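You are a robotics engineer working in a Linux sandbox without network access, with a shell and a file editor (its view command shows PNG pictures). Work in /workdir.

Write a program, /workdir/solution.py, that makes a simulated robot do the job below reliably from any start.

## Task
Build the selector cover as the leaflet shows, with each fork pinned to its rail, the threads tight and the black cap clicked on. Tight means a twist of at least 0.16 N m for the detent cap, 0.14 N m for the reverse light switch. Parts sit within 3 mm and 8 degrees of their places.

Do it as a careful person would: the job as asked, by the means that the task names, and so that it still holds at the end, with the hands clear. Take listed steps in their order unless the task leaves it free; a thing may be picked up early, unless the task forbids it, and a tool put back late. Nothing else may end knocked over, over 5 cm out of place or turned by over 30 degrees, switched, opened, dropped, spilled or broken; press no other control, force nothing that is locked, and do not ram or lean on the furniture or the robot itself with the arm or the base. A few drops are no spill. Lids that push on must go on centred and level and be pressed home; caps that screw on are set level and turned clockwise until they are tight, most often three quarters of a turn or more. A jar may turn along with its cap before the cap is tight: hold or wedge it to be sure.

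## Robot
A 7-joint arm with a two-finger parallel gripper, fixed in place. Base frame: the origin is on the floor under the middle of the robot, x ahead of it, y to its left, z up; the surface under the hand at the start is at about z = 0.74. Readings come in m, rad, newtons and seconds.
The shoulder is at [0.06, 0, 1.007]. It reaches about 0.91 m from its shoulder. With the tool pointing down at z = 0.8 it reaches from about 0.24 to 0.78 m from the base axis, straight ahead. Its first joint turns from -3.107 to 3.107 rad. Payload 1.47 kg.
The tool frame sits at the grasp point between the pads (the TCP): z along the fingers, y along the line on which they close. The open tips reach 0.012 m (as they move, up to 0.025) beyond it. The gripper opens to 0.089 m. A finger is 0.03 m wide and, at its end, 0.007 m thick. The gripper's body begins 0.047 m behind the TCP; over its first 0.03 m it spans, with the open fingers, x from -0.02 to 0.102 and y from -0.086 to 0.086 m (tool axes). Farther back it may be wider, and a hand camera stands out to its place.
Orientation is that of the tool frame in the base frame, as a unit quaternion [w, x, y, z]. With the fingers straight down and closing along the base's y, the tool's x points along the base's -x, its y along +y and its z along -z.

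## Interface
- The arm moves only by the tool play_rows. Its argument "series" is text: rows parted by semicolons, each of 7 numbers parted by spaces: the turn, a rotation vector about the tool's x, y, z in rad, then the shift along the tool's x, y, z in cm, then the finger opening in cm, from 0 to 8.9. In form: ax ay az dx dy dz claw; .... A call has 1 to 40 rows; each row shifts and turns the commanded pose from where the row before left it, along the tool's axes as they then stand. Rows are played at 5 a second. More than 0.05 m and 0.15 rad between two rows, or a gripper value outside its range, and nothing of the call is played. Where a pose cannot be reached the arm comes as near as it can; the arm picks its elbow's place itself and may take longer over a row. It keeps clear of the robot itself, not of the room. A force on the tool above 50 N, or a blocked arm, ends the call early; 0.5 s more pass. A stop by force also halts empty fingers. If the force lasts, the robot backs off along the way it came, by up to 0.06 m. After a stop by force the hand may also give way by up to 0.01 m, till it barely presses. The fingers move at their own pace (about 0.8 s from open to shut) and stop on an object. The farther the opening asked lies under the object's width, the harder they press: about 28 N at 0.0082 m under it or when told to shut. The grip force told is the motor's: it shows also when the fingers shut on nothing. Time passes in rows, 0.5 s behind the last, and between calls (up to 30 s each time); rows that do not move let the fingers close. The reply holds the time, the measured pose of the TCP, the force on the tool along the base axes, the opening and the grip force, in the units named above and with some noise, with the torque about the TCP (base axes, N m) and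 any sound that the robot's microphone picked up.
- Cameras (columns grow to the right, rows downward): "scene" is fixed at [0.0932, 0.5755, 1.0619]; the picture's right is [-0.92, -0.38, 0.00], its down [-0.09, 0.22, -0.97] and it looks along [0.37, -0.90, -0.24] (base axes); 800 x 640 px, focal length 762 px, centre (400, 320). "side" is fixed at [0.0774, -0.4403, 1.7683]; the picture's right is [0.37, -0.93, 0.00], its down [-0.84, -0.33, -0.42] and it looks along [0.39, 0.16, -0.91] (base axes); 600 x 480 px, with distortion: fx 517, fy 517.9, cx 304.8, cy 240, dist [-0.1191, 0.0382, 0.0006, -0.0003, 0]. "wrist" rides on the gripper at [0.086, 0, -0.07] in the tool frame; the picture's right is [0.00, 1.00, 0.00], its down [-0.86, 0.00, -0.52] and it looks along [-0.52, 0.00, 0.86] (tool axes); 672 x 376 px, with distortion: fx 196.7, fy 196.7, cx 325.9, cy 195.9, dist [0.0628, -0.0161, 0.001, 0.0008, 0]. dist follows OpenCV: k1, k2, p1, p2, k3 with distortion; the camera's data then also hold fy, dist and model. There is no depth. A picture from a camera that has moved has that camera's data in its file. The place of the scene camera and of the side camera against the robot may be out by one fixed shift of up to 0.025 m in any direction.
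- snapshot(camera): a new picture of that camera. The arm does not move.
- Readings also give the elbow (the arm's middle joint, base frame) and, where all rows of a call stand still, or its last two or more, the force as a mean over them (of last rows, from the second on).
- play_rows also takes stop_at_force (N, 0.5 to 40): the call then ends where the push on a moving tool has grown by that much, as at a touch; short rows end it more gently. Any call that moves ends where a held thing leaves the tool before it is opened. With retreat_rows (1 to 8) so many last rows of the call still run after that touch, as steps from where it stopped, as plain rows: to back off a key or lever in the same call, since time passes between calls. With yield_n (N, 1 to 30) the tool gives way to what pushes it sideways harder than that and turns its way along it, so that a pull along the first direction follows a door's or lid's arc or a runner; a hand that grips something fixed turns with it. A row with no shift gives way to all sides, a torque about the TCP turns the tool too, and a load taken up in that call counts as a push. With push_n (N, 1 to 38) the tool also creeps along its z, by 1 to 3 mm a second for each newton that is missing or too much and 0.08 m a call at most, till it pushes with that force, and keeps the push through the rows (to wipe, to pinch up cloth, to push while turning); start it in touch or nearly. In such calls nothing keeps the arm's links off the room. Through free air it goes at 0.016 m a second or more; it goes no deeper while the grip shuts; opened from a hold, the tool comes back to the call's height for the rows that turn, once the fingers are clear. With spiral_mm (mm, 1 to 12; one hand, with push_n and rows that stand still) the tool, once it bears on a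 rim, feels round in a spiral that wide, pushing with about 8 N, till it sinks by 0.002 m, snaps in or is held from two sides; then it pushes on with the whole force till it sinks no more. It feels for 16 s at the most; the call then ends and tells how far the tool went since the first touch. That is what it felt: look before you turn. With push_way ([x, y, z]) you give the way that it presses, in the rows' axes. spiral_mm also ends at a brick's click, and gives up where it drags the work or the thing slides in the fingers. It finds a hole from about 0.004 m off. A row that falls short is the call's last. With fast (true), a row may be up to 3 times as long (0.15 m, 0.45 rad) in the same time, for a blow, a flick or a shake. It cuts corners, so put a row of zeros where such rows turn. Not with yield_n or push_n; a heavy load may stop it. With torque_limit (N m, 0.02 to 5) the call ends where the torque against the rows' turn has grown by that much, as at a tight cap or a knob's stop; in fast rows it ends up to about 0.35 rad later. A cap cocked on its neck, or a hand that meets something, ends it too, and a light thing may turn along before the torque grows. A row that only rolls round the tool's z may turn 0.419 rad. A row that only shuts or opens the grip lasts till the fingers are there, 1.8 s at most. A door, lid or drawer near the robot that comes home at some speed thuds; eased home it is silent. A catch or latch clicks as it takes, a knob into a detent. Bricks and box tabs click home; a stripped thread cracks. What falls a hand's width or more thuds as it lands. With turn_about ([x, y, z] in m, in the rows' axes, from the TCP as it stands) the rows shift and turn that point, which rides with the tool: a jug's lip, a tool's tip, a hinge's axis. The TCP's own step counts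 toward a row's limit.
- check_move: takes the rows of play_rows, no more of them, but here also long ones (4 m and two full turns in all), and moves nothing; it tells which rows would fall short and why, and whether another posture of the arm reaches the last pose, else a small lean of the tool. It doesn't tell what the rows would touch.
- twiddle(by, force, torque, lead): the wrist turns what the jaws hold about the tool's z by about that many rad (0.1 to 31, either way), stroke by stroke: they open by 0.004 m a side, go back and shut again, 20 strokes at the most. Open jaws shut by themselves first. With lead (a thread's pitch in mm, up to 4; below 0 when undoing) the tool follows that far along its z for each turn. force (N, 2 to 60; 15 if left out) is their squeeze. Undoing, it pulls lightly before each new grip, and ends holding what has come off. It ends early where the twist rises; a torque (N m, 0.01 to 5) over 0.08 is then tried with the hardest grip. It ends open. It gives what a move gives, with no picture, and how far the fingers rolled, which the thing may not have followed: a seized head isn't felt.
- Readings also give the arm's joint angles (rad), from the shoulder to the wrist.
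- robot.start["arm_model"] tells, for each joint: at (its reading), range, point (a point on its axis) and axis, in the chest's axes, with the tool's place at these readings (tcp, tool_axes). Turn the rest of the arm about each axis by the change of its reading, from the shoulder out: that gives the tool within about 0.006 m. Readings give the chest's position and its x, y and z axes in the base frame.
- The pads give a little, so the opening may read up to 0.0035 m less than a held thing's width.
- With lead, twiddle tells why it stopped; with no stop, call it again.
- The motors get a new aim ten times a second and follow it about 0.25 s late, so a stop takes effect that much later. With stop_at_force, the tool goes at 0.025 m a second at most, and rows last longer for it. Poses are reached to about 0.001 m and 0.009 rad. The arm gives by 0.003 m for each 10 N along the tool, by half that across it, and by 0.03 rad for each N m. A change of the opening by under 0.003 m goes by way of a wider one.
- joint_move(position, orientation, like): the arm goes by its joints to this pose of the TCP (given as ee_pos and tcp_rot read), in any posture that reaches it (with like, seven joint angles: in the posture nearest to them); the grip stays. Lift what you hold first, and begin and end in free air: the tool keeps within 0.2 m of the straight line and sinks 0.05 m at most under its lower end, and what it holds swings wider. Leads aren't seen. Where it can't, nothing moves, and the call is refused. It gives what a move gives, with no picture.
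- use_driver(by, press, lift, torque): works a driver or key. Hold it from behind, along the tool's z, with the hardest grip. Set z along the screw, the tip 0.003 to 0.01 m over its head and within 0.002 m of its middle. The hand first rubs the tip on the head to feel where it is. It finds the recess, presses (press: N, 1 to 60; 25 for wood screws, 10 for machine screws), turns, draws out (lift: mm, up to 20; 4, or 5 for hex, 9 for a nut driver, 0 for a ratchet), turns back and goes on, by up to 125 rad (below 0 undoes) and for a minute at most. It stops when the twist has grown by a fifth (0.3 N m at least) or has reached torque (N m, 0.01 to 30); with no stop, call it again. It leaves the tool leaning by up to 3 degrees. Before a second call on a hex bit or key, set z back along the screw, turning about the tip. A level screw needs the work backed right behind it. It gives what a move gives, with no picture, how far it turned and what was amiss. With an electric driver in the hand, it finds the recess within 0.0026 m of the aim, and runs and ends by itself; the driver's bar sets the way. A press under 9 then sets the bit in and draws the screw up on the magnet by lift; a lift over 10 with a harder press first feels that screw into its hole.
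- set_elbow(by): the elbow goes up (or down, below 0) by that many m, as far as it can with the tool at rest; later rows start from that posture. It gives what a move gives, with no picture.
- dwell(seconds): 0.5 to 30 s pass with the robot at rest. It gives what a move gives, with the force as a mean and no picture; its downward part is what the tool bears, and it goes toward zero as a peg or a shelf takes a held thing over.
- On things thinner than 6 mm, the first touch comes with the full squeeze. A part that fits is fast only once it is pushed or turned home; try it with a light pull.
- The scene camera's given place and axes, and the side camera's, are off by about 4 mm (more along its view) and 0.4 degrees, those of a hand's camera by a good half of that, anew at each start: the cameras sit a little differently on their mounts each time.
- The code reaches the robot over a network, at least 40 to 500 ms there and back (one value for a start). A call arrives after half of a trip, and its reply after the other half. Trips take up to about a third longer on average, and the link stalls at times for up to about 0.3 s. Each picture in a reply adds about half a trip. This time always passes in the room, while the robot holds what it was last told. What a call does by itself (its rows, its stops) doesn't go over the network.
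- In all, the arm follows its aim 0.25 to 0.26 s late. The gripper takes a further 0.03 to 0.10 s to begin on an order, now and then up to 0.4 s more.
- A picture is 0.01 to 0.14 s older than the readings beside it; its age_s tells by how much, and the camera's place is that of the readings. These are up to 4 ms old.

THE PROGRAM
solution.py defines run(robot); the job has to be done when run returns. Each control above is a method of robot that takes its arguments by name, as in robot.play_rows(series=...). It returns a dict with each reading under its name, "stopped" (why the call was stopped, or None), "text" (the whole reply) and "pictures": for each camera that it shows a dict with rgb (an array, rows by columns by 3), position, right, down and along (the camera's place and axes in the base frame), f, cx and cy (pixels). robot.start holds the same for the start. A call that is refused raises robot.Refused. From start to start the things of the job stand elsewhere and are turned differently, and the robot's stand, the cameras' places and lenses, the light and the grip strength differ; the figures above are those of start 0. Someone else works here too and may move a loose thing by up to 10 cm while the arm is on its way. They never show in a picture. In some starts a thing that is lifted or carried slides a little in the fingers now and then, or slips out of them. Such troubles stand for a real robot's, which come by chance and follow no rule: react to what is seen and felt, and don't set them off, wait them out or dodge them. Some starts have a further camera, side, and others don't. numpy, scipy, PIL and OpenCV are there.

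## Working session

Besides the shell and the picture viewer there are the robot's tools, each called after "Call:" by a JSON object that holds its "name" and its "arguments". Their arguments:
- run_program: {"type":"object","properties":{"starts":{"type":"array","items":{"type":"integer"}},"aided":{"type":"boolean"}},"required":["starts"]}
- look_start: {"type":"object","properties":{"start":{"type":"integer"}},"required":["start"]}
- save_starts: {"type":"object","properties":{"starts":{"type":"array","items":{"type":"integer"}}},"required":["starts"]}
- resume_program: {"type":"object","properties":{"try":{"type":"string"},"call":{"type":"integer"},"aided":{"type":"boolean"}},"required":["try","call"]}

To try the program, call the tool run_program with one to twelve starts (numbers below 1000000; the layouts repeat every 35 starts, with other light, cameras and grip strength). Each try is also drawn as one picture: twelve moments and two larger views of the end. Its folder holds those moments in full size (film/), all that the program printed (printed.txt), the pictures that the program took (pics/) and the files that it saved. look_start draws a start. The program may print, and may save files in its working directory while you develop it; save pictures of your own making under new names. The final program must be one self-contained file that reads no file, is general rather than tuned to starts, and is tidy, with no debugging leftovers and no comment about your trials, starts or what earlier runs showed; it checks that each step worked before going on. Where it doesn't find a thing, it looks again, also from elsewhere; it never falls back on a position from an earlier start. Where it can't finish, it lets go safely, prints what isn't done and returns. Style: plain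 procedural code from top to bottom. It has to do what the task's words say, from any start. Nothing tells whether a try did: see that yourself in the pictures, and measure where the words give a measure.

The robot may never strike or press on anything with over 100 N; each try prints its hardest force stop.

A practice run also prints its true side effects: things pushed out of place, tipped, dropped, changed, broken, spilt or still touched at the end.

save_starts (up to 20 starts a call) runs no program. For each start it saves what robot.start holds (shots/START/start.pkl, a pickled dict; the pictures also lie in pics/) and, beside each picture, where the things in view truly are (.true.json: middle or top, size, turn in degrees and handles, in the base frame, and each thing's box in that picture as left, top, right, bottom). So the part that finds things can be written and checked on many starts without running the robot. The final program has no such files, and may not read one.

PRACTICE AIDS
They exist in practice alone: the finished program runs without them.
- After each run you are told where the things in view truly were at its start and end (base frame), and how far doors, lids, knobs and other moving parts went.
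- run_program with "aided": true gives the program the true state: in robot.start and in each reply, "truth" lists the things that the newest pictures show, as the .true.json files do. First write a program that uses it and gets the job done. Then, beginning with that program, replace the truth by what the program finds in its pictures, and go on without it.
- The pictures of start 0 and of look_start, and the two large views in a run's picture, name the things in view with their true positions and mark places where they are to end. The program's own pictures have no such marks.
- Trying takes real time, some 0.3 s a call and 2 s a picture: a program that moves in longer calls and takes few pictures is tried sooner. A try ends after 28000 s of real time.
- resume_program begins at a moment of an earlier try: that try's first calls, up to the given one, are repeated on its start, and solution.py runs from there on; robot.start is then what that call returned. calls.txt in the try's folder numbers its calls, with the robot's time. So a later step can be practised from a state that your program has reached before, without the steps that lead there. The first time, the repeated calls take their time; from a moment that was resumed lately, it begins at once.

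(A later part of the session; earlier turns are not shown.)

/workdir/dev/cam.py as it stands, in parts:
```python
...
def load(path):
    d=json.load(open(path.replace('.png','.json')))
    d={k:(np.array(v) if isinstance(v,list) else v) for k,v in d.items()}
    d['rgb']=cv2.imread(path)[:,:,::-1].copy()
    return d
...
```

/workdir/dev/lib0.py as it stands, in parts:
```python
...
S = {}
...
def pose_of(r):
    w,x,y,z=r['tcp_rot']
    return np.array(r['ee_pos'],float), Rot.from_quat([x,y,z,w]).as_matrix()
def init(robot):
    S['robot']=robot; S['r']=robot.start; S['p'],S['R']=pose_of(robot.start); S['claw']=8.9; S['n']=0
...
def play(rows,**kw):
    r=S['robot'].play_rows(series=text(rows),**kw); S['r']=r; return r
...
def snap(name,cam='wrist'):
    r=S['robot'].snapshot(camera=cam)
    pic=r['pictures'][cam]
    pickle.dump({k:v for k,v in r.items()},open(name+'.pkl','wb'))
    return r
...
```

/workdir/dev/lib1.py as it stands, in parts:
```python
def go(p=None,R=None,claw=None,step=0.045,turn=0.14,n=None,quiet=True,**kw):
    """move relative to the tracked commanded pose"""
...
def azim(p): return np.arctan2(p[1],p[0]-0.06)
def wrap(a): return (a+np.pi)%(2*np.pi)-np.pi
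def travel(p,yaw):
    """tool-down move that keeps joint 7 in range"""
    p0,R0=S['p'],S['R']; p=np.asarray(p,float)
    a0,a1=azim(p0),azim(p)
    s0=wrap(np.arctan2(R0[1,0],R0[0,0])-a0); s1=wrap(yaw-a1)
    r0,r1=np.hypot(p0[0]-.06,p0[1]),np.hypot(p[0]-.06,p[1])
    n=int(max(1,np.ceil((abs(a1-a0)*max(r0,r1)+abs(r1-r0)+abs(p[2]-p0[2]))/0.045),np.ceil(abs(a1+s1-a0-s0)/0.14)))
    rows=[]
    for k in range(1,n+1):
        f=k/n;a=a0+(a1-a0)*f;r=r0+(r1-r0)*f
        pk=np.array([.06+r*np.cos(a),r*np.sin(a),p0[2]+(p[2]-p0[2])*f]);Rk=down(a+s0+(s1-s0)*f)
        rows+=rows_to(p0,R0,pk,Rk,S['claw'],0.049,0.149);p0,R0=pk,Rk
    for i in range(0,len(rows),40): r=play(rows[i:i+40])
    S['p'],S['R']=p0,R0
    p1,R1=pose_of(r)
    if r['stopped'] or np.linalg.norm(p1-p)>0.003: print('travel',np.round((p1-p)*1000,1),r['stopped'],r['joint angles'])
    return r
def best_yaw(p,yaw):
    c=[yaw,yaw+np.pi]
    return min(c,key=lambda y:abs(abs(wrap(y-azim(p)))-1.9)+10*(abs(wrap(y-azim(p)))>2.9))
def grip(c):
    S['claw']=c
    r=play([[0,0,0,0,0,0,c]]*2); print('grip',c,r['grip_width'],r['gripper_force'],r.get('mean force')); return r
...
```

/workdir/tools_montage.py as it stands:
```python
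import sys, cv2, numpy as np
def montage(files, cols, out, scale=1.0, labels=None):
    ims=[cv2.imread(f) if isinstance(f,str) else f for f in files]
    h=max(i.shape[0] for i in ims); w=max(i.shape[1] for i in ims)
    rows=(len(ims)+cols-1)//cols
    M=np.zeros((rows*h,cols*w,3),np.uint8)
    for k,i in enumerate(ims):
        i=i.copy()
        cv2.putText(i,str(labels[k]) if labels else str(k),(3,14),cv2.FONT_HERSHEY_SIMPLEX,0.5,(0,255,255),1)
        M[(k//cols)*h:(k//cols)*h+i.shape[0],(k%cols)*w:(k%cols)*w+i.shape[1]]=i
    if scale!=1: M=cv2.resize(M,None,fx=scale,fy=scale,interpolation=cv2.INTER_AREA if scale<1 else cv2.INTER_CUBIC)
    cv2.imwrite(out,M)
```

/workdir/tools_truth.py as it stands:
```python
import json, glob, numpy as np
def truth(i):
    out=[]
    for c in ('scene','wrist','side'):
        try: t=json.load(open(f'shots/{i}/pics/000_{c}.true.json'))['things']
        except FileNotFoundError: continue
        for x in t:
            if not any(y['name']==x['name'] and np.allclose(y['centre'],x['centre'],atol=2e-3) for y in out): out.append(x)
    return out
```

```bash
cd /workdir; head -80 runs/006_start0/printed.txt | cut -c1-220
```

```text
[0.3705, -0.2607, 0.7993] [ 0.3702 -0.26    0.8   ] [-0.504, 0.098, -0.19, 2.478, 0.033, 0.569, -2.295]
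[0.3706, -0.2607, 0.7993] [ 0.3704 -0.26    0.8   ] [-0.504, 0.098, -0.19, 2.478, 0.035, 0.569, -2.295]
[0.3714, -0.2603, 0.8004] [ 0.3706 -0.26    0.8   ] [-0.503, 0.096, -0.19, 2.477, 0.033, 0.572, -2.292]
[0.3714, -0.2604, 0.8004] [ 0.3708 -0.26    0.8   ] [-0.504, 0.096, -0.19, 2.477, 0.033, 0.572, -2.292]
[0.3713, -0.2593, 0.7994] [ 0.371 -0.26   0.8  ] [-0.503, 0.098, -0.188, 2.48, 0.033, 0.569, -2.292]
[0.3712, -0.2594, 0.7994] [ 0.3712 -0.26    0.8   ] [-0.503, 0.096, -0.19, 2.48, 0.033, 0.569, -2.292]
[0.3712, -0.2594, 0.7994] [ 0.3714 -0.26    0.8   ] [-0.503, 0.096, -0.19, 2.48, 0.033, 0.569, -2.292]
[0.372, -0.2597, 0.7996] [ 0.3716 -0.26    0.8   ] [-0.503, 0.099, -0.188, 2.477, 0.035, 0.569, -2.292]
[0.3726, -0.2595, 0.7995] [ 0.3718 -0.26    0.8   ] [-0.501, 0.099, -0.188, 2.475, 0.035, 0.569, -2.29]
[0.3725, -0.2596, 0.7994] [ 0.372 -0.26   0.8  ] [-0.501, 0.099, -0.188, 2.475, 0.035, 0.569, -2.29]
[0.3725, -0.2596, 0.7994] [ 0.3722 -0.26    0.8   ] [-0.501, 0.099, -0.188, 2.475, 0.035, 0.569, -2.29]
[0.3725, -0.2596, 0.7994] [ 0.3724 -0.26    0.8   ] [-0.501, 0.099, -0.188, 2.475, 0.035, 0.569, -2.29]
[0.3725, -0.2596, 0.7994] [ 0.3726 -0.26    0.8   ] [-0.501, 0.099, -0.188, 2.475, 0.035, 0.569, -2.29]
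[0.3725, -0.2596, 0.7994] [ 0.3728 -0.26    0.8   ] [-0.501, 0.099, -0.188, 2.475, 0.035, 0.569, -2.29]
grip 8.9 0.0887 0.0 [0.17, 0.04, -0.14]
go [ 0.3705 -0.26    0.7522] err [0.5 0.  7.2] [0. 0. 0.] stopped in row 22: the force on the tool changed by as much as was asked; the commanded pose now lies on the row's line, as far along as the tool got 29.1 [-0.588
8.9 [0.3705, -0.26, 0.7522] [0.2, 0.26, 0.09]
t: 30.4
ee_pos: [0.3705, -0.26, 0.7522]
tcp_rot: [0.0, 0.707, 0.707, 0.0]
force: [0.1, -0.2, -0.1]
mean force: [0.2, 0.26, 0.09]
wrist_torque: [-0.01, 0.01, -0.01]
grip_width: 0.0887
gripper_force: 0.0
joint angles: [-0.588, 0.234, -0.101, 2.489, 0.056, 0.422, -2.311]
elbow: [0.1552, -0.0681, 1.2794]
chest position: [-0.0, 0.0, 1.007]
chest axes: [[1.0, 0.0, 0.0], [0.0, 1.0, 0.0], [0.0, 0.0, 1.0]]
grip 7 0.0698 0.1 [0.15, 0.08, -0.15]
go [ 0.3695 -0.2605  0.7586] err [-0.5 -0.5 13.6] [0. 0. 0.] stopped in row 16: the force on the tool changed by as much as was asked; the commanded pose now lies on the row's line, as far along as the tool got 37.7 [-0.
7 [0.3696, -0.2605, 0.7587] [0.02, -0.07, 0.46]
grip 5 0.0497 0.0 [-0.22, -0.2, -0.16]
go [ 0.3706 -0.2603  0.7629] err [ 0.6 -0.3 17.9] [0. 0. 0.] stopped in row 12: the force on the tool changed by as much as was asked; the commanded pose now lies on the row's line, as far along as the tool got 45.5 [-0.
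5 [0.3706, -0.2603, 0.7629] [0.27, -0.04, 0.05]
grip 3 0.0302 0.1 [0.0, -0.15, -0.07]
go [ 0.369  -0.2593  0.7649] err [-1.   0.7 19.9] [0. 0. 0.] stopped in row 8: the force on the tool changed by as much as was asked; the commanded pose now lies on the row's line, as far along as the tool got 52.7 [-0.5
3 [0.369, -0.2593, 0.7649] [-0.34, -0.24, 0.21]
grip 1.5 0.015 0.1 [0.04, 0.0, 0.09]
go [ 0.3708 -0.2599  0.7653] err [ 0.8  0.1 20.3] [0. 0. 0.] stopped in row 8: the force on the tool changed by as much as was asked; the commanded pose now lies on the row's line, as far along as the tool got 59.6 [-0.5
1.5 [0.3709, -0.2599, 0.7654] [-0.2, -0.11, -0.02]
grip 0.5 0.0038 0.2 [-0.25, 0.16, -0.14]
go [ 0.3709 -0.2601  0.7648] err [ 0.9 -0.1 19.8] [0. 0. 0.] stopped in row 10: the force on the tool changed by as much as was asked; the commanded pose now lies on the row's line, as far along as the tool got 66.9 [-0.
0.5 [0.3708, -0.26, 0.7648] [-0.04, 0.08, 0.22]
go [ 0.3671 -0.2587  0.8993] err [-2.9  1.3 -0.7] [-1.4 -1.4  0. ] None 70.5 [-0.576, -0.14, -0.122, 2.4, -0.023, 0.876, -2.253] F [-0.8, 0.0, 0.2] w 0.0299 0.0
grip 0 0.0128 28.0 [0.01, 0.05, 0.19]
go [ 0.361  -0.3885  0.788 ] err [0.  0.5 2. ] [0.  0.  5.7] stopped in row 7: the force on the tool changed by as much as was asked; the commanded pose now lies on the row's line, as far along as the tool got 103.7 [-0.
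grip 3 0.0299 0.0 [0.13, 0.01, 0.2]
go [ 0.3617 -0.3921  0.8992] err [ 0.7 -3.6 -0.8] [0. 0. 0.] None 107.2 [-0.663, 0.162, -0.262, 2.053, 0.052, 0.932, -2.527] F [-0.7, 0.4, 0.8] w 0.0298 0.1
grip 0 0.0119 27.8 [0.06, 0.1, -0.04]
travel [ 6.   1.  -0.8] None [0.504, -0.206, 0.754, 1.955, 0.141, 1.34, -0.717]
travel [ 4.   1.2 -0.7] None [0.415, -0.227, 0.831, 1.955, 0.169, 1.347, 0.042]
travel [ 4.3  0.9 -1.4] None [0.635, -0.192, 0.641, 1.965, 0.117, 1.33, -1.637]
travel [ 42.8 659.5  12.2] stopped in row 13: the held thing left the tool; the commanded pose is now the measured one [0.284, 0.08, 0.286, 2.112, -0.026, 0.955, -1.833]
go [0.4566 0.2585 0.8082] err [ 39.6 663.5  13.2] [  1.5   4.4 853.3] None 136.2 [0.304, 0.269, 0.276, 2.215, -0.113, 0.674, -1.765] F [0.0, -0.2, 0.8] w 0.0003 22.7
go [0.4571 0.257  0.7956] err [ 40.1 662.   12.6] [ -0.    2.9 851.4] None 138.3 [0.305, 0.297, 0.269, 2.222, -0.127, 0.641, -1.758] F [0.7, -0.7, 0.7] w 0.0003 22.6
grip 3 0.0299 0.0 [-0.13, 0.27, 0.18]
go [0.4561 0.2566 0.9115] err [ 39.1 661.6  11.5] [  1.5   1.5 853.3] None 141.4 [0.271, 0.075, 0.307, 2.124, -0.026, 0.949, -1.831] F [0.5, -0.3, 0.5] w 0.0299 0.0
travel [ 35.3 527.4  13.4] None [0.358, -0.499, 0.297, 2.651, 0.171, 0.979, -1.901]
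go [0.308  0.1945 0.8353] err [ 37.  528.5  15.3] [ -0.    5.8 853.3] None 144.4 [0.353, -0.304, 0.332, 2.758, 0.157, 0.682, -1.878] F [-0.2, 0.6, 0.2] w 0.0299 0.2
go [0.3073 0.1945 0.7845] err [ 36.3 528.5  13.5] [  1.5   4.4 853.3] None 147.6 [0.33, -0.124, 0.356, 2.798, 0.101, 0.466, -1.831] F [-0.4, -0.2, 0.4] w 0.0299 0.1
grip 0 0.0 22.3 [-0.33, -0.03, 0.23]
go [0.3068 0.1946 0.9144] err [ 35.8 528.6  14.4] [ -0.    2.9 853.3] None 151.6 [0.379, -0.492, 0.276, 2.646, 0.159, 0.981, -1.888] F [-0.4, 0.2, 0.2] w 0.0 22.8
travel [-105.3  225.4   12.3] None [1.449, 0.899, 0.534, 0.459, -0.421, 1.833, -0.958]
travel [-106.2  226.6   11.8] None [1.504, 0.92, 0.374, 0.394, -0.304, 1.847, -0.208]
travel [-106.6  226.3   12. ] None [1.541, 0.887, 0.182, 0.442, -0.145, 1.819, -1.967]
travel [-219.   983.7  163.4] None [1.541, 0.899, 0.18, 0.422, -0.145, 1.827, -1.97]
go [0.0506 0.6491 0.9428] err [-220.4  983.1  161.8] [-1.7000e+00  1.7000e+00  2.0166e+03] None 165.6 [1.487, 0.672, 0.157, 1.168, -0.101, 1.311, -1.95] F [0.1, -0.6, 0.7] w 0.0 23.0
go [0.0525 0.6502 0.9317] err [-218.5  984.2  162.7] [-1.7000e+00  1.7000e+00  2.0166e+03] None 167.7 [1.482, 0.681, 0.159, 1.185, -0.105, 1.283, -1.951] F [0.1, 0.2, 0.0] w 0.0 23.6
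grip 3 0.03 0.1 [0.24, -0.08, 0.04]
go [0.052  0.6507 1.0623] err [-219.   984.7  162.3] [   3.4    0.  2016.6] None 171.0 [1.552, 0.946, 0.162, 0.335, -0.134, 1.861, -1.977] F [0.0, -0.3, -1.3] w 0.0501 0.1
travel [-352.8  835.7  163.9] None [1.998, 0.675, -0.473, 0.86, 0.291, 1.655, 2.276]
go [-0.0615  0.6174  0.984 ] err [-352.5  834.4  164. ] [2.3000e+00 6.0000e-01 2.0133e+03] None 179.2 [2.068, 0.607, -0.466, 1.208, 0.265, 1.382, 2.253] F [-0.2, -0.8, -1.4] w 0.0501 0.1
go [-0.0619  0.618   0.95  ] err [-352.9  835.   164. ] [ 2.9000e+00 -1.7000e+00  2.0133e+03] None 181.6 [2.103, 0.625, -0.499, 1.292, 0.297, 1.295, 2.232] F [-0.1, 0.2, -1.5] w 0.0501 0.0
grip 0 0.0 23.0 [0.07, 0.06, 0.01]
go [-0.0595  0.6186  1.0645] err [-350.5  835.6  164.5] [ 2.9000e+00 -1.7000e+00  2.0133e+03] None 185.4 [1.995, 0.672, -0.471, 0.864, 0.29, 1.653, 2.269] F [-0.5, 0.3, 0.6] w 0.0 22.2
travel [-241.3  207.    18.6] None [1.878, 0.911, -0.389, 0.393, 0.323, 1.861, 2.182]
travel [-241.1  206.4   20.5] None [1.909, 0.888, -0.469, 0.44, 0.377, 1.847, 2.95]
travel [-240.9  206.2   19.9] None [1.848, 0.885, -0.229, 0.424, 0.19, 1.84, 1.262]
travel [-591.5  814.8   53.4] None [2.164, 1.101, -0.264, 0.393, 0.243, 1.649, 2.96]
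```

```bash
cd /workdir && cat > dev/vw.py <<'EOF'
import sys; sys.path.insert(0,'/workdir'); sys.path.insert(0,'/workdir/dev')
from cam import *
from tools_montage import montage
import pickle, glob
def pk(path):
    r=pickle.load(open(path,'rb')); return list(r['pictures'].values())[0]
def crop(p,x0,y0,x1,y1,s):
    return cv2.resize(np.ascontiguousarray(p['rgb'][y0:y1,x0:x1,::-1]),None,fx=s,fy=s,interpolation=cv2.INTER_CUBIC)
EOF
python3 -c "
import sys; sys.path.insert(0,'dev')
from vw import *
ims=[]
for t in ['fork_pin','detent_plunger']:
    ims.append(crop(pk(f'runs/006_start0/{t}_held.pkl'),230,130,430,330,3))
    for j in range(2):
        ims.append(crop(pk(f'runs/006_start0/{t}_show{j}.pkl'),200,100,600,500,1.5))
montage(ims,3,'tmp/m1.png')
"
```

```text
(no output)
```

View /workdir/tmp/m1.png

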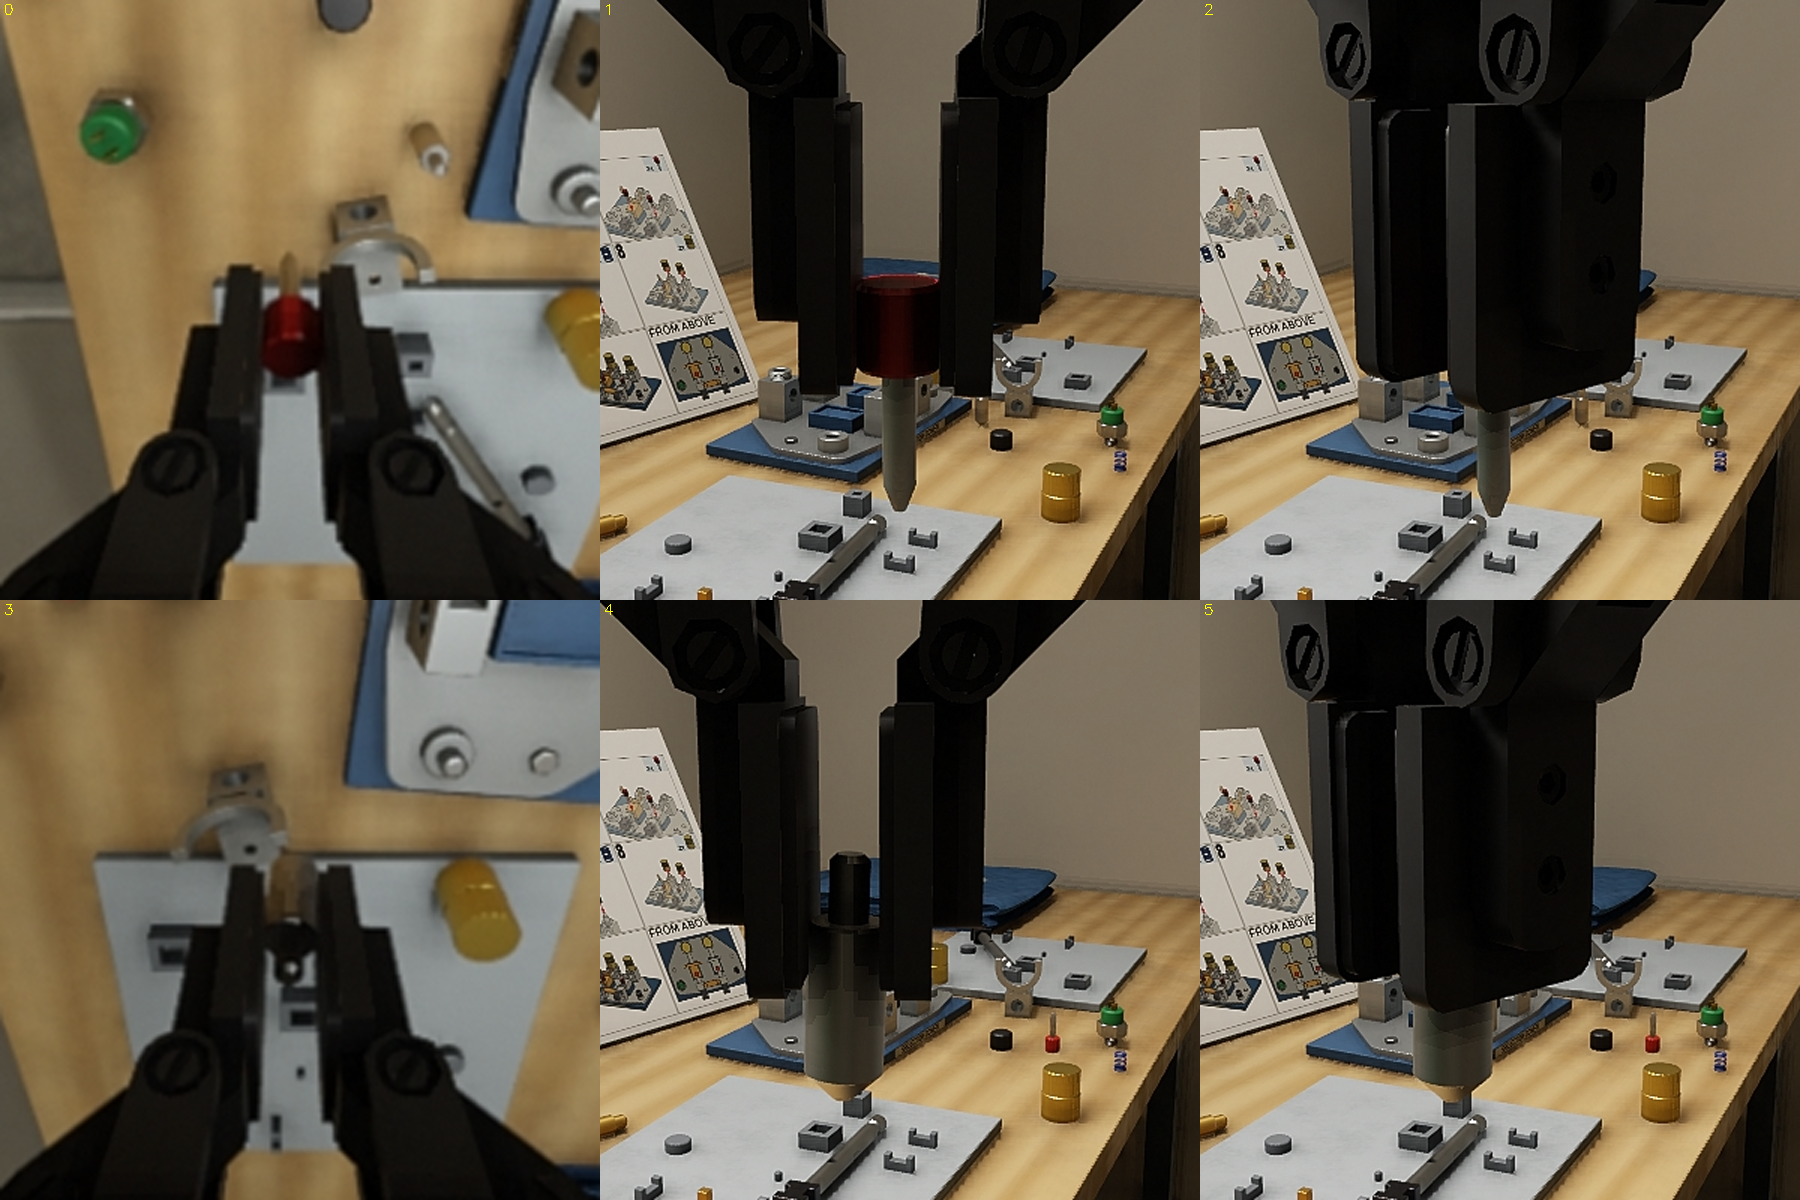

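```bash
cd /workdir && python3 - <<'EOF'
import re
s=open('dev/lib1.py').read()
s=s.replace("""    for i in range(0,len(rows),40): r=play(rows[i:i+40])
    S['p'],S['R']=p0,R0
    p1,R1=pose_of(r)
""","""    rows.append([0]*6+[S['claw']])
    for i in range(0,len(rows),40):
        r=play(rows[i:i+40])
        if r['stopped']: break
    S['p'],S['R']=p0,R0
    p1,R1=pose_of(r)
    if r['stopped']: S['p'],S['R']=p1,R1
""")
open('dev/lib1.py','w').write(s)
import pickle, numpy as np
from tools_truth import *
for i in (6,34,11,24,22,23):
    s=pickle.load(open(f'shots/{i}/start.pkl','rb'));p=s['pictures']['scene']
    print(i,p['position'],p['along'],p['f'],[(t['name'][-8:],t['tilt'],round(float(np.hypot(t['centre'][0]-.06,t['centre'][1])),2)) for t in truth(i)])
EOF
cat > dev/ex3.py <<'EOF'
def run(robot):
    init(robot)
    t0=time.time();print('wall',t0)
    sc=robot.start['pictures']['scene']
    show=sc['position']+0.2*sc['along']
    y0=np.arctan2(sc['along'][1],sc['along'][0])
    k=robot.start['ee_pos'][0]
    jobs={0.4287:[('selector rail',0,0.755,'head',3.5),('interlock plunger',0,0.745,0,3),('big shift fork',0,0.75,90,4.5)],
          0.4354:[('reverse light switch',0,0.769,0,5),('detent cap',0,0.77,0,5),('small shift fork',0,0.75,90,4.5)],
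          0.3603:[('detent spring',0,0.752,0,3),('breather cap',0,0.751,0,4),('selector rail',0,0.755,'head',3.5)]}[k]
    for name,k,z,yaw,op in jobs:
        t=min([t for t in robot.start['truth'] if t['name']==name],key=lambda t:np.hypot(t['centre'][0]-.06,t['centre'][1])+(t['tilt']>10));c=np.array(t['centre'])
        print(t)
        z+=t['foot_top_z'][0]-0.74+0.024
        if yaw=='head':
            a=np.radians(t['yaw']+90); c=c-0.045*np.array([np.cos(a),np.sin(a),0]); yaw=90; z-=0.008
        yaw=best_yaw(c,np.radians(t['yaw']+yaw))
        tag=name.replace(' ','_')
        go([S['p'][0],S['p'][1],0.9],claw=op)
        travel([c[0],c[1],0.9],yaw)
        go([c[0],c[1],0.83]); snap(tag+'_above')
        go([c[0],c[1],z],step=0.01,stop_at_force=5)
        snap(tag+'_at')
        grip(0)
        go([c[0],c[1],0.9],step=0.02); snap(tag+'_held')
        for j,a in enumerate([0,np.pi/4,np.pi/2]):
            y=y0+np.pi-a
            if abs(wrap(y-azim(show)))>2.9: y+=0.4
            travel(show+[0,0,0.04],y)
            snap(tag+'_show%d'%j,'scene')
        for j,(ax,a) in enumerate([(sc['right'],-0.7),(sc['right'],0.5)]):
            R=S['R'];go(R=Rot.from_rotvec(np.array(ax)*a).as_matrix()@R)
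            snap(tag+'_show%d'%(j+3),'scene');go(R=R)
        travel([c[0],c[1],0.9],yaw)
        go([c[0],c[1],z+0.01])
        go([c[0],c[1],z-0.002],step=0.002,stop_at_force=3)
        grip(op)
    print('wall',time.time()-t0)
EOF
cat dev/lib0.py dev/lib1.py dev/ex3.py > solution.py
```

```text
6 [0.049  0.5375 1.223 ] [ 0.4631 -0.7524 -0.4685] 879.2 [('or cover', 0, 0.52), ('ift fork', 0, 0.42), ('tor rail', 90, 0.54), ('fork pin', 90, 0.37), (' plunger', 0, 0.32), ('t spring', 0, 0.45), ('ift fork', 0, 0.65), ('tor rail', 1, 0.44), ('fork pin', 0, 0.54), (' plunger', 0, 0.72), ('t spring', 0, 0.45), (' plunger', 0, 0.42), ('tent cap', 0, 0.55), ('tent cap', 0, 0.56), ('t switch', 0, 0.41), ('ther cap', 0, 0.74)]
34 [0.2822 0.6651 1.1998] [ 0.2246 -0.8649 -0.449 ] 706.2 [('or cover', 0, 0.5), ('ift fork', 0, 0.3), ('tor rail', 2, 0.46), ('fork pin', 0, 0.36), (' plunger', 0, 0.58), ('t spring', 90, 0.25), ('ift fork', 0, 0.46), ('tor rail', 2, 0.68), ('fork pin', 0, 0.41), (' plunger', 0, 0.54), ('t spring', 0, 0.56), (' plunger', 0, 0.38), ('tent cap', 0, 0.56), ('tent cap', 91, 0.7), ('t switch', 0, 0.27), ('ther cap', 0, 0.41)]
11 [0.2417 0.5847 1.1332] [ 0.2092 -0.9006 -0.3809] 760.8 [('or cover', 0, 0.55), ('ift fork', 0, 0.53), ('tor rail', 5, 0.29), ('fork pin', 0, 0.24), (' plunger', 0, 0.55), ('t spring', 0, 0.5), ('ift fork', 0, 0.47), ('tor rail', 2, 0.63), ('fork pin', 90, 0.74), (' plunger', 0, 0.49), ('t spring', 0, 0.7), (' plunger', 0, 0.4), ('tent cap', 0, 0.33), ('tent cap', 0, 0.6), ('t switch', 0, 0.38), ('ther cap', 0, 0.53)]
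24 [0.6266 0.5814 1.1873] [-0.3548 -0.8476 -0.3947] 698.7 [('or cover', 0, 0.42), ('ift fork', 0, 0.26), ('tor rail', 1, 0.48), ('fork pin', 0, 0.35), (' plunger', 0, 0.27), ('t spring', 0, 0.22), ('ift fork', 0, 0.6), ('tor rail', 1, 0.66), ('fork pin', 90, 0.77), (' plunger', 0, 0.71), ('t spring', 0, 0.66), (' plunger', 0, 0.32), ('tent cap', 91, 0.26), ('tent cap', 0, 0.76), ('t switch', 0, 0.58), ('ther cap', 0, 0.49)]
22 [0.8227 0.6558 1.1747] [-0.4326 -0.8158 -0.3837] 813.9 [('or cover', 0, 0.43), ('ift fork', 0, 0.54), ('tor rail', 6, 0.31), ('fork pin', 90, 0.28), (' plunger', 0, 0.31), ('t spring', 0, 0.22), ('ift fork', 0, 0.69), ('tor rail', 5, 0.6), ('fork pin', 90, 0.51), (' plunger', 0, 0.33), ('t spring', 0, 0.63), (' plunger', 0, 0.46), ('tent cap', 0, 0.41), ('tent cap', 91, 0.64), ('t switch', 0, 0.53), ('ther cap', 0, 0.48)]
23 [0.3675 0.9269 1.1812] [ 0.0641 -0.9085 -0.4129] 676.6 [('or cover', 0, 0.39), ('ift fork', 0, 0.62), ('tor rail', 6, 0.59), ('fork pin', 0, 0.32), (' plunger', 0, 0.58), ('t spring', 0, 0.64), ('ift fork', 0, 0.53), ('tor rail', 0, 0.55), ('fork pin', 0, 0.39), (' plunger', 0, 0.61), ('t spring', 0, 0.48), (' plunger', 0, 0.44), ('tent cap', 0, 0.68), ('tent cap', 0, 0.35), ('t switch', 0, 0.51), ('ther cap', 0, 0.64)]
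```

Call:
{"name": "run_program", "arguments": {"starts": [0,6,34], "aided": true}}

```text
start 0: the program ran to its end; ended at 130 s after 75 calls; force stops 0; side effects: selector fork0 is still touched; picture: runs/007_start0/film.png
truly, at the start (base frame, m): selector cover middle [0.524, -0.335, 0.771], turned -94.0 degrees; big shift fork middle [0.374, 0.118, 0.771], turned 179.0 degrees; selector rail middle [0.392, -0.044, 0.758], turned -177.0 degrees; fork pin middle [0.276, 0.034, 0.747], turned -2.0 degrees; detent plunger middle [0.417, -0.405, 0.759], turned -94.0 degrees; detent spring middle [0.361, 0.08, 0.745], turned -180.0 degrees; small shift fork middle [0.397, -0.458, 0.768], turned 12.0 degrees; selector rail middle [0.477, -0.623, 0.758], turned 32.0 degrees; fork pin middle [0.361, -0.389, 0.757], turned -102.0 degrees; detent plunger middle [0.598, -0.59, 0.759], turned -85.0 degrees; detent spring middle [0.271, -0.334, 0.748], turned 165.0 degrees; interlock plunger middle [0.589, -0.046, 0.747], turned 62.0 degrees; detent cap middle [0.291, -0.217, 0.759], turned -177.0 degrees; detent cap middle [0.5, -0.497, 0.769], turned -38.0 degrees; reverse light switch middle [0.292, -0.395, 0.76], turned 119.0 degrees; breather cap middle [0.38, -0.35, 0.747], turned 86.0 degrees
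truly, at the end (base frame, m): selector cover middle [0.524, -0.335, 0.771], turned -94.0 degrees; big shift fork middle [0.367, 0.118, 0.774], turned 179.0 degrees; selector rail middle [0.394, -0.074, 0.758], turned -177.0 degrees; fork pin middle [0.276, 0.034, 0.747], turned -2.0 degrees; detent plunger middle [0.417, -0.405, 0.759], turned -94.0 degrees; detent spring middle [0.361, 0.08, 0.745], turned -180.0 degrees; small shift fork middle [0.397, -0.458, 0.768], turned 12.0 degrees; selector rail middle [0.477, -0.623, 0.758], turned 32.0 degrees; fork pin middle [0.361, -0.389, 0.757], turned -102.0 degrees; detent plunger middle [0.598, -0.59, 0.759], turned -85.0 degrees; detent spring middle [0.271, -0.334, 0.748], turned 165.0 degrees; interlock plunger middle [0.588, -0.047, 0.747], turned 62.0 degrees; detent cap middle [0.291, -0.217, 0.759], turned -177.0 degrees; detent cap middle [0.5, -0.497, 0.769], turned -38.0 degrees; reverse light switch middle [0.292, -0.395, 0.76], turned 119.0 degrees; breather cap middle [0.38, -0.35, 0.747], turned 86.0 degrees
wall 1797961952.7268853
{'name': 'selector rail', 'centre': [0.392, -0.044, 0.758], 'size': [0.02, 0.155, 0.018], 'yaw': -177.0, 'tilt': 1, 'foot_top_z': [0.747, 0.769]}
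grip 0 0.0198 28.2 [-0.16, 0.0, -0.1]
go [0.3903 0.001  0.7784] err [0.7 0.1 2.4] [-0.1  2.8  4.2] stopped in row 7: the force on the tool changed by as much as was asked; the commanded pose now lies on the row's line, as far along as the tool got 43.9 [0.016, -0.047, -0.012, 2.749, -0.003, 0.442, -1.62] F [-0.4, 0.3, -0.2] w 0.0198 28.3
grip 3.5 0.0346 0.1 [0.08, -0.03, -0.16]
{'name': 'interlock plunger', 'centre': [0.589, -0.046, 0.747], 'size': [0.054, 0.014, 0.014], 'yaw': 62.0, 'tilt': 0, 'foot_top_z': [0.74, 0.754]}
grip 0 0.0137 27.9 [0.19, 0.12, -0.08]
go [ 0.5882 -0.0471  0.7697] err [-0.8 -1.1  2.7] [ 0.3 -4.5 -2.6] stopped in row 7: the force on the tool changed by as much as was asked; the commanded pose now lies on the row's line, as far along as the tool got 90.8 [-0.426, 0.518, 0.353, 1.995, -0.276, 0.67, 2.162] F [0.5, 0.2, -0.4] w 0.0137 27.5
grip 3 0.0298 0.2 [0.05, -0.11, 0.11]
{'name': 'big shift fork', 'centre': [0.374, 0.118, 0.771], 'size': [0.056, 0.038, 0.063], 'yaw': 179.0, 'tilt': 0, 'foot_top_z': [0.74, 0.803]}
go [0.3752 0.1169 0.8264] err [ 1.2 -1.1 52.4] [-1.4  4.3  0.5] stopped in row 2: the force on the tool changed by as much as was asked; the commanded pose now lies on the row's line, as far along as the tool got 99.2 [-0.253, -0.23, 0.634, 2.697, 0.227, 0.648, 1.773] F [0.1, 0.6, 0.5] w 0.0449 0.3
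grip 0 0.0 22.0 [0.16, -0.19, 2.08]
go [0.1644 0.3962 1.0545] err [-3.3  0.2 -0.3] [-1.2 -4.3  1.1] None 118.6 [0.471, -0.33, 0.723, 2.032, 0.215, 1.365, 0.728] F [0.4, 0.5, 0.1] w 0.0 21.6
go [0.3826 0.1177 0.796 ] err [ 8.6 -0.3 12. ] [ -1.6 -15.5   3.3] None 127.7 [-0.333, -0.101, 0.709, 2.71, 0.12, 0.497, 1.852] F [5.6, -4.1, 22.0] w 0.0 22.0
go [0.3826 0.1178 0.7962] err [ 8.6 -0.2 24.2] [ -5.8 -19.8   3.3] stopped in row 2: the force on the tool changed by as much as was asked; the commanded pose now lies on the row's line, as far along as the tool got 128.8 [-0.333, -0.105, 0.71, 2.712, 0.117, 0.494, 1.857] F [0.3, 0.4, 1.4] w 0.0 22.0
grip 4.5 0.0455 0.1 [-0.73, 0.13, 5.31]
wall 113.39516687393188

start 6: the program ran to its end; ended at 144 s after 77 calls; force stops 0; side effects: none; picture: runs/007_start6/film.png
truly, at the start (base frame, m): selector cover middle [0.528, -0.23, 0.771], turned -90.0 degrees; big shift fork middle [0.47, 0.111, 0.781], turned 84.0 degrees; selector rail middle [0.594, 0.043, 0.748], turned -102.0 degrees; fork pin middle [0.392, 0.166, 0.756], turned 27.0 degrees; detent plunger middle [0.381, 0.013, 0.769], turned 72.0 degrees; detent spring middle [0.512, 0.04, 0.758], turned -115.0 degrees; small shift fork middle [0.547, -0.428, 0.778], turned -136.0 degrees; selector rail middle [0.265, -0.393, 0.748], turned 8.0 degrees; fork pin middle [0.445, -0.373, 0.757], turned 5.0 degrees; detent plunger middle [0.588, -0.49, 0.759], turned -62.0 degrees; detent spring middle [0.345, -0.353, 0.748], turned -63.0 degrees; interlock plunger middle [0.357, -0.3, 0.747], turned 133.0 degrees; detent cap middle [0.61, -0.074, 0.759], turned -43.0 degrees; detent cap middle [0.371, -0.462, 0.769], turned 76.0 degrees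; reverse light switch middle [0.418, -0.202, 0.76], turned 51.0 degrees; breather cap middle [0.367, -0.669, 0.747], turned -88.0 degrees
truly, at the end (base frame, m): selector cover middle [0.528, -0.23, 0.771], turned -90.0 degrees; big shift fork middle [0.47, 0.111, 0.781], turned 84.0 degrees; selector rail middle [0.594, 0.043, 0.748], turned -102.0 degrees; fork pin middle [0.392, 0.166, 0.756], turned 27.0 degrees; detent plunger middle [0.381, 0.013, 0.769], turned 72.0 degrees; detent spring middle [0.512, 0.04, 0.758], turned -115.0 degrees; small shift fork middle [0.545, -0.427, 0.778], turned -136.0 degrees; selector rail middle [0.265, -0.393, 0.748], turned 8.0 degrees; fork pin middle [0.445, -0.373, 0.757], turned 5.0 degrees; detent plunger middle [0.588, -0.49, 0.759], turned -62.0 degrees; detent spring middle [0.345, -0.353, 0.748], turned -63.0 degrees; interlock plunger middle [0.357, -0.3, 0.747], turned 133.0 degrees; detent cap middle [0.61, -0.075, 0.759], turned -43.0 degrees; detent cap middle [0.371, -0.462, 0.769], turned 76.0 degrees; reverse light switch middle [0.418, -0.204, 0.76], turned 51.0 degrees; breather cap middle [0.367, -0.669, 0.747], turned -88.0 degrees
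66
{'name': 'reverse light switch', 'centre': [0.418, -0.202, 0.76], 'size': [0.028, 0.024, 0.04], 'yaw': 51.0, 'tilt': 0, 'foot_top_z': [0.74, 0.78]}
grip 0 0.0196 27.4 [-0.13, 0.01, 0.23]
go [ 0.4184 -0.2028  0.7932] err [ 0.4 -0.8  2.2] [ 1.7 -3.6 -1.3] stopped in row 7: the force on the tool changed by as much as was asked; the commanded pose now lies on the row's line, as far along as the tool got 41.5 [-0.421, 0.129, -0.093, 2.461, 0.028, 0.55, 1.717] F [-0.4, 0.0, 0.0] w 0.0196 27.9
grip 5 0.0499 0.1 [0.1, -0.25, 0.1]
{'name': 'detent cap', 'centre': [0.61, -0.074, 0.759], 'size': [0.029, 0.029, 0.038], 'yaw': -43.0, 'tilt': 0, 'foot_top_z': [0.74, 0.778]}
go [ 0.6111 -0.071   0.8309] err [1.1 3.  0.9] [-3.4  7.8  3.2] None 53.1 [-0.361, 0.463, 0.262, 1.85, -0.159, 0.857, -2.417] F [-0.9, 0.0, 0.0] w 0.0499 0.1
grip 0 0.0278 27.7 [-0.12, 0.13, 0.26]
go [0.1388 0.3857 1.1698] err [-2.8 -1.3  0.5] [1.7 3.6 1.5] None 73.1 [0.272, -0.698, 0.464, 2.162, 0.991, 1.546, 0.11] F [0.0, 0.2, -0.3] w 0.0278 28.1
go [ 0.6088 -0.0735  0.7943] err [-1.2  0.5  2.3] [-5.6  2.2  0.6] stopped in row 7: the force on the tool changed by as much as was asked; the commanded pose now lies on the row's line, as far along as the tool got 89.4 [-0.213, 0.506, 0.087, 1.885, -0.068, 0.757, -2.477] F [-0.1, -0.1, 0.2] w 0.0278 28.0
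grip 5 0.0494 0.2 [-0.11, 0.12, 0.27]
{'name': 'small shift fork', 'centre': [0.547, -0.428, 0.778], 'size': [0.044, 0.038, 0.057], 'yaw': -136.0, 'tilt': 0, 'foot_top_z': [0.75, 0.807]}
go [ 0.6099 -0.0757  0.8976] err [ 1.1 -2.2 -2.4] [ 2.6  1.1 -0. ] None 92.1 [-0.23, 0.351, 0.108, 1.792, -0.049, 1.004, -2.494] F [0.7, -0.1, 0.3] w 0.0444 0.1
grip 0 0.0453 25.7 [-0.12, -0.09, -0.03]
travel [ 0.6 -1.9  2.6] None [0.831, -0.258, 0.428, 1.691, 0.108, 1.679, -0.082]
travel [ 0.8 -2.4  3.1] None [0.717, -0.271, 0.515, 1.686, 0.136, 1.689, 0.682]
go [0.1421 0.384  1.1713] err [ 0.5 -3.   2. ] [ 3.1  5.4 -2.3] None 123.1 [0.813, -0.599, 0.141, 2.192, 0.752, 1.307, 0.279] F [0.2, -0.7, -1.3] w 0.0453 25.5
go [0.142  0.3839 1.1717] err [ 0.4 -3.1  2.4] [ 3.8  1.1 -3.1] None 125.2 [0.733, -0.274, 0.499, 1.693, 0.133, 1.686, 0.686] F [0.3, -0.2, -0.7] w 0.0453 25.8
go [0.142  0.3846 1.1726] err [ 0.4 -2.4  3.3] [6.3 0.6 0.5] None 126.7 [0.887, 0.161, 0.77, 1.297, -0.386, 2.152, 0.981] F [-0.6, 0.2, -0.4] w 0.0453 25.5
travel [-3.  -1.9 -0.6] None [-0.564, 0.695, -0.246, 1.265, 0.169, 1.204, -0.01]
grip 4.5 0.0455 0.1 [0.2, 0.02, -0.1]
wall 130.27889013290405

start 34: the program ran to its end; ended at 115 s after 75 calls; force stops 4, the hardest at 54 N; side effects: selector breather on the floor; wash basket was pushed out of place; picture: runs/007_start34/film.png
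truly, at the start (base frame, m): selector cover middle [0.528, -0.18, 0.771], turned -90.0 degrees; big shift fork middle [0.343, 0.11, 0.781], turned 145.0 degrees; selector rail middle [0.499, 0.134, 0.762], turned 166.0 degrees; fork pin middle [0.333, -0.232, 0.757], turned 102.0 degrees; detent plunger middle [0.628, -0.118, 0.759], turned -67.0 degrees; detent spring middle [0.308, 0.047, 0.745], turned 92.0 degrees; small shift fork middle [0.403, -0.313, 0.768], turned -175.0 degrees; selector rail middle [0.492, -0.526, 0.757], turned -89.0 degrees; fork pin middle [0.372, -0.269, 0.757], turned -116.0 degrees; detent plunger middle [0.5, -0.319, 0.759], turned 49.0 degrees; detent spring middle [0.502, -0.348, 0.758], turned 165.0 degrees; interlock plunger middle [0.358, 0.232, 0.747], turned 42.0 degrees; detent cap middle [0.602, 0.12, 0.759], turned -96.0 degrees; detent cap middle [0.38, -0.622, 0.754], turned 176.0 degrees; reverse light switch middle [0.275, -0.163, 0.76], turned 23.0 degrees; breather cap middle [0.42, -0.199, 0.747], turned 43.0 degrees
truly, at the end (base frame, m): selector cover middle [0.527, -0.224, 0.771], turned -98.0 degrees; big shift fork middle [0.262, 0.056, 0.781], turned 143.0 degrees; selector rail middle [0.41, 0.066, 0.758], turned 155.0 degrees; fork pin middle [0.333, -0.232, 0.757], turned 102.0 degrees; detent plunger middle [0.741, -0.205, 0.746], turned 25.0 degrees; detent spring middle [0.155, 0.037, 0.051], turned -127.0 degrees; small shift fork middle [0.403, -0.313, 0.768], turned -175.0 degrees; selector rail middle [0.49, -0.536, 0.757], turned -90.0 degrees; fork pin middle [0.372, -0.269, 0.757], turned -116.0 degrees; detent plunger middle [0.468, -0.34, 0.746], turned -91.0 degrees; detent spring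 middle [0.616, -0.348, 0.745], turned 106.0 degrees; interlock plunger middle [0.358, 0.232, 0.747], turned 42.0 degrees; detent cap middle [0.757, -0.186, 0.755], turned 43.0 degrees; detent cap middle [0.38, -0.622, 0.754], turned 176.0 degrees; reverse light switch middle [0.275, -0.163, 0.76], turned 23.0 degrees; breather cap middle [0.201, 0.571, 0.007], turned -88.0 degrees
y as much as was asked; the commanded pose now lies on the row's line, as far along as the tool got 36.4 [-0.78, 0.529, 0.579, 2.016, 0.066, 0.848, 1.417] F [0.3, 0.6, -0.4] w 0.0002 0.1
grip 3 0.0297 0.1 [-1.16, 3.33, 0.92]
{'name': 'breather cap', 'centre': [0.42, -0.199, 0.747], 'size': [0.02, 0.02, 0.015], 'yaw': 43.0, 'tilt': 0, 'foot_top_z': [0.74, 0.755]}
grip 0 0.0196 27.6 [-0.22, 0.07, 0.35]
travel [ 4.2 -0.8  0.5] None [0.456, 0.597, 1.141, 0.958, -0.562, 1.852, -0.476]
travel [ 4.4 -1.   2.3] None [0.52, 0.546, 0.981, 0.951, -0.468, 1.831, 0.258]
travel [ 4.1 -0.8  2.2] None [0.564, 0.52, 0.881, 0.949, -0.407, 1.819, 1.023]
go [0.3292 0.491  1.1523] err [ 2.1 -1.1  2.3] [-261.   -64.8   -2.7] stopped in row 6: the held thing left the tool; the commanded pose is now the measured one 61.7 [-0.054, 0.122, 1.072, 1.559, 0.22, 1.234, 0.707] F [-0.3, 0.4, 0.6] w 0.0002 23.3
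travel [  83.1  358.8 -132. ] stopped in row 20: the force on the tool passed its limit at 50 N (the readings are from after the stop); the commanded pose is now the measured one [-0.297, 0.41, 0.536, 2.258, 0.307, 0.538, 1.335]
grip 4 0.0399 0.0 [0.14, -0.03, 0.14]
{'name': 'selector rail', 'centre': [0.499, 0.134, 0.762], 'size': [0.02, 0.155, 0.018], 'yaw': 166.0, 'tilt': 2, 'foot_top_z': [0.75, 0.774]}
travel [-1.3  2.1  2.1] None [-0.346, 0.164, 0.756, 2.089, -0.143, 0.941, 2.3]
go [0.5089 0.1802 0.8317] err [-1.   2.5  1.7] [-5.3  3.5  3.4] None 83.8 [-0.279, 0.307, 0.684, 2.154, -0.283, 0.771, 2.398] F [0.0, 0.4, -0.6] w 0.0349 0.1
grip 0 0.0 22.6 [-0.28, -0.02, 0.06]
go [0.3238 0.4944 1.1493] err [-3.3  2.3 -0.7] [-1.8 -3.7  0.9] None 102.2 [-0.78, 0.318, 1.864, 1.834, 0.225, 0.906, 0.668] F [-0.5, 0.2, -0.2] w 0.0 22.7
travel [ -29.6  101.2 -103. ] None [-0.297, 0.482, 0.796, 2.187, 0.0, 0.543, 2.241]
go [0.4798 0.2879 0.7683] err [-30.1 110.2 -22.7] [ 3.277e+02  9.290e+01 -1.000e-01] stopped in row 3: the force on the tool passed its limit at 50 N (the readings are from after the stop); the commanded pose is now the measured one 112.3 [-0.22, 0.56, 0.73, 2.169, -0.054, 0.483, 2.281] F [-0.2, -1.8, 3.8] w 0.0 0.1
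go [0.4804 0.2866 0.768 ] err [-29.5 108.9 -11. ] [ 1.5 -1.7  0.9] stopped in row 4: the force on the tool changed by as much as was asked; the commanded pose now lies on the row's line, as far along as the tool got 113.7 [-0.225, 0.559, 0.731, 2.171, -0.051, 0.482, 2.274] F [0.8, 0.1, 3.4] w 0.0 0.2
grip 3.5 0.0355 0.1 [-0.66, 0.26, 3.32]
wall 168.55198574066162
```

```bash
cd /workdir; ls runs; grep -h -E "wall|stopped|travel" runs/00[789]*/printed.txt | cut -c1-200
```

```text
003_start1
004_start0
005_start0
006_start0
007_start0
007_start34
007_start6
wall 1797961952.7268853
go [0.3903 0.001  0.7784] err [0.7 0.1 2.4] [-0.1  2.8  4.2] stopped in row 7: the force on the tool changed by as much as was asked; the commanded pose now lies on the row's line, as far along as the
go [ 0.5882 -0.0471  0.7697] err [-0.8 -1.1  2.7] [ 0.3 -4.5 -2.6] stopped in row 7: the force on the tool changed by as much as was asked; the commanded pose now lies on the row's line, as far along 
go [0.3752 0.1169 0.8264] err [ 1.2 -1.1 52.4] [-1.4  4.3  0.5] stopped in row 2: the force on the tool changed by as much as was asked; the commanded pose now lies on the row's line, as far along as 
go [0.3826 0.1178 0.7962] err [ 8.6 -0.2 24.2] [ -5.8 -19.8   3.3] stopped in row 2: the force on the tool changed by as much as was asked; the commanded pose now lies on the row's line, as far along 
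wall 113.39516687393188
wall 1797961952.764767
travel [ 250.9 -709.8 -142.4] stopped in row 8: the held thing left the tool; the commanded pose is now the measured one [-0.578, 0.29, 0.213, 1.566, -0.068, 1.281, 2.248]
travel [ 3.7 -2.3 -1.1] None [0.506, 0.548, 0.993, 0.963, -0.459, 1.831, 0.264]
travel [ 3.8 -1.6 -1.3] None [0.539, 0.511, 0.894, 0.979, -0.394, 1.803, 1.018]
travel [  93.7  531.2 -127.4] stopped in row 18: the force on the tool passed its limit at 50 N (the readings are from after the stop); the commanded pose is now the measured one [-0.286, 0.672, 0.572
go [ 0.5449 -0.039   0.7819] err [ 42.9 309.  -14.1] [24.5  9.1 68.1] stopped in row 8: the force on the tool passed its limit at 54 N (the readings are from after the stop); the commanded pose is now
go [ 0.5435 -0.0553  0.7828] err [ 41.5 292.7  -1.2] [ 2.9 -4.   4.9] stopped in row 12: the force on the tool changed by as much as was asked; the commanded pose now lies on the row's line, as far al
travel [ 4.2 -0.8  0.5] None [0.456, 0.597, 1.141, 0.958, -0.562, 1.852, -0.476]
travel [ 4.4 -1.   2.3] None [0.52, 0.546, 0.981, 0.951, -0.468, 1.831, 0.258]
travel [ 4.1 -0.8  2.2] None [0.564, 0.52, 0.881, 0.949, -0.407, 1.819, 1.023]
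go [0.3292 0.491  1.1523] err [ 2.1 -1.1  2.3] [-261.   -64.8   -2.7] stopped in row 6: the held thing left the tool; the commanded pose is now the measured one 61.7 [-0.054, 0.122, 1.072, 1.559, 0.22
travel [  83.1  358.8 -132. ] stopped in row 20: the force on the tool passed its limit at 50 N (the readings are from after the stop); the commanded pose is now the measured one [-0.297, 0.41, 0.536,
travel [-1.3  2.1  2.1] None [-0.346, 0.164, 0.756, 2.089, -0.143, 0.941, 2.3]
travel [ -29.6  101.2 -103. ] None [-0.297, 0.482, 0.796, 2.187, 0.0, 0.543, 2.241]
go [0.4798 0.2879 0.7683] err [-30.1 110.2 -22.7] [ 3.277e+02  9.290e+01 -1.000e-01] stopped in row 3: the force on the tool passed its limit at 50 N (the readings are from after the stop); the comman
go [0.4804 0.2866 0.768 ] err [-29.5 108.9 -11. ] [ 1.5 -1.7  0.9] stopped in row 4: the force on the tool changed by as much as was asked; the commanded pose now lies on the row's line, as far along 
wall 168.55198574066162
wall 1797961952.764766
go [ 0.4184 -0.2028  0.7932] err [ 0.4 -0.8  2.2] [ 1.7 -3.6 -1.3] stopped in row 7: the force on the tool changed by as much as was asked; the commanded pose now lies on the row's line, as far along 
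go [ 0.6088 -0.0735  0.7943] err [-1.2  0.5  2.3] [-5.6  2.2  0.6] stopped in row 7: the force on the tool changed by as much as was asked; the commanded pose now lies on the row's line, as far along 
travel [ 0.6 -1.9  2.6] None [0.831, -0.258, 0.428, 1.691, 0.108, 1.679, -0.082]
travel [ 0.8 -2.4  3.1] None [0.717, -0.271, 0.515, 1.686, 0.136, 1.689, 0.682]
travel [-3.  -1.9 -0.6] None [-0.564, 0.695, -0.246, 1.265, 0.169, 1.204, -0.01]
wall 130.27889013290405
```

```bash
cd /workdir && python3 -c "
import sys; sys.path.insert(0,'dev')
from vw import *
ims=[]
def g(im): return (255*(im/255.)**0.6).astype(np.uint8)
for d,t in [(0,'selector_rail'),(0,'interlock_plunger')]:
    for j in [0,2,3]:
        ims.append(g(crop(pk(f'runs/007_start{d}/{t}_show{j}.pkl'),0,150,800,550,1.25)))
montage(ims,2,'tmp/m1.png')
ims=[]
for d,t in [(6,'reverse_light_switch'),(6,'detent_cap'),(6,'small_shift_fork'),(34,'breather_cap')]:
    for j in [0,1,2,3,4]:
        ims.append(g(crop(pk(f'runs/007_start{d}/{t}_show{j}.pkl'),250,150,550,480,1.33)))
montage(ims,5,'tmp/m2.png')
"
```

```text
(no output)
```

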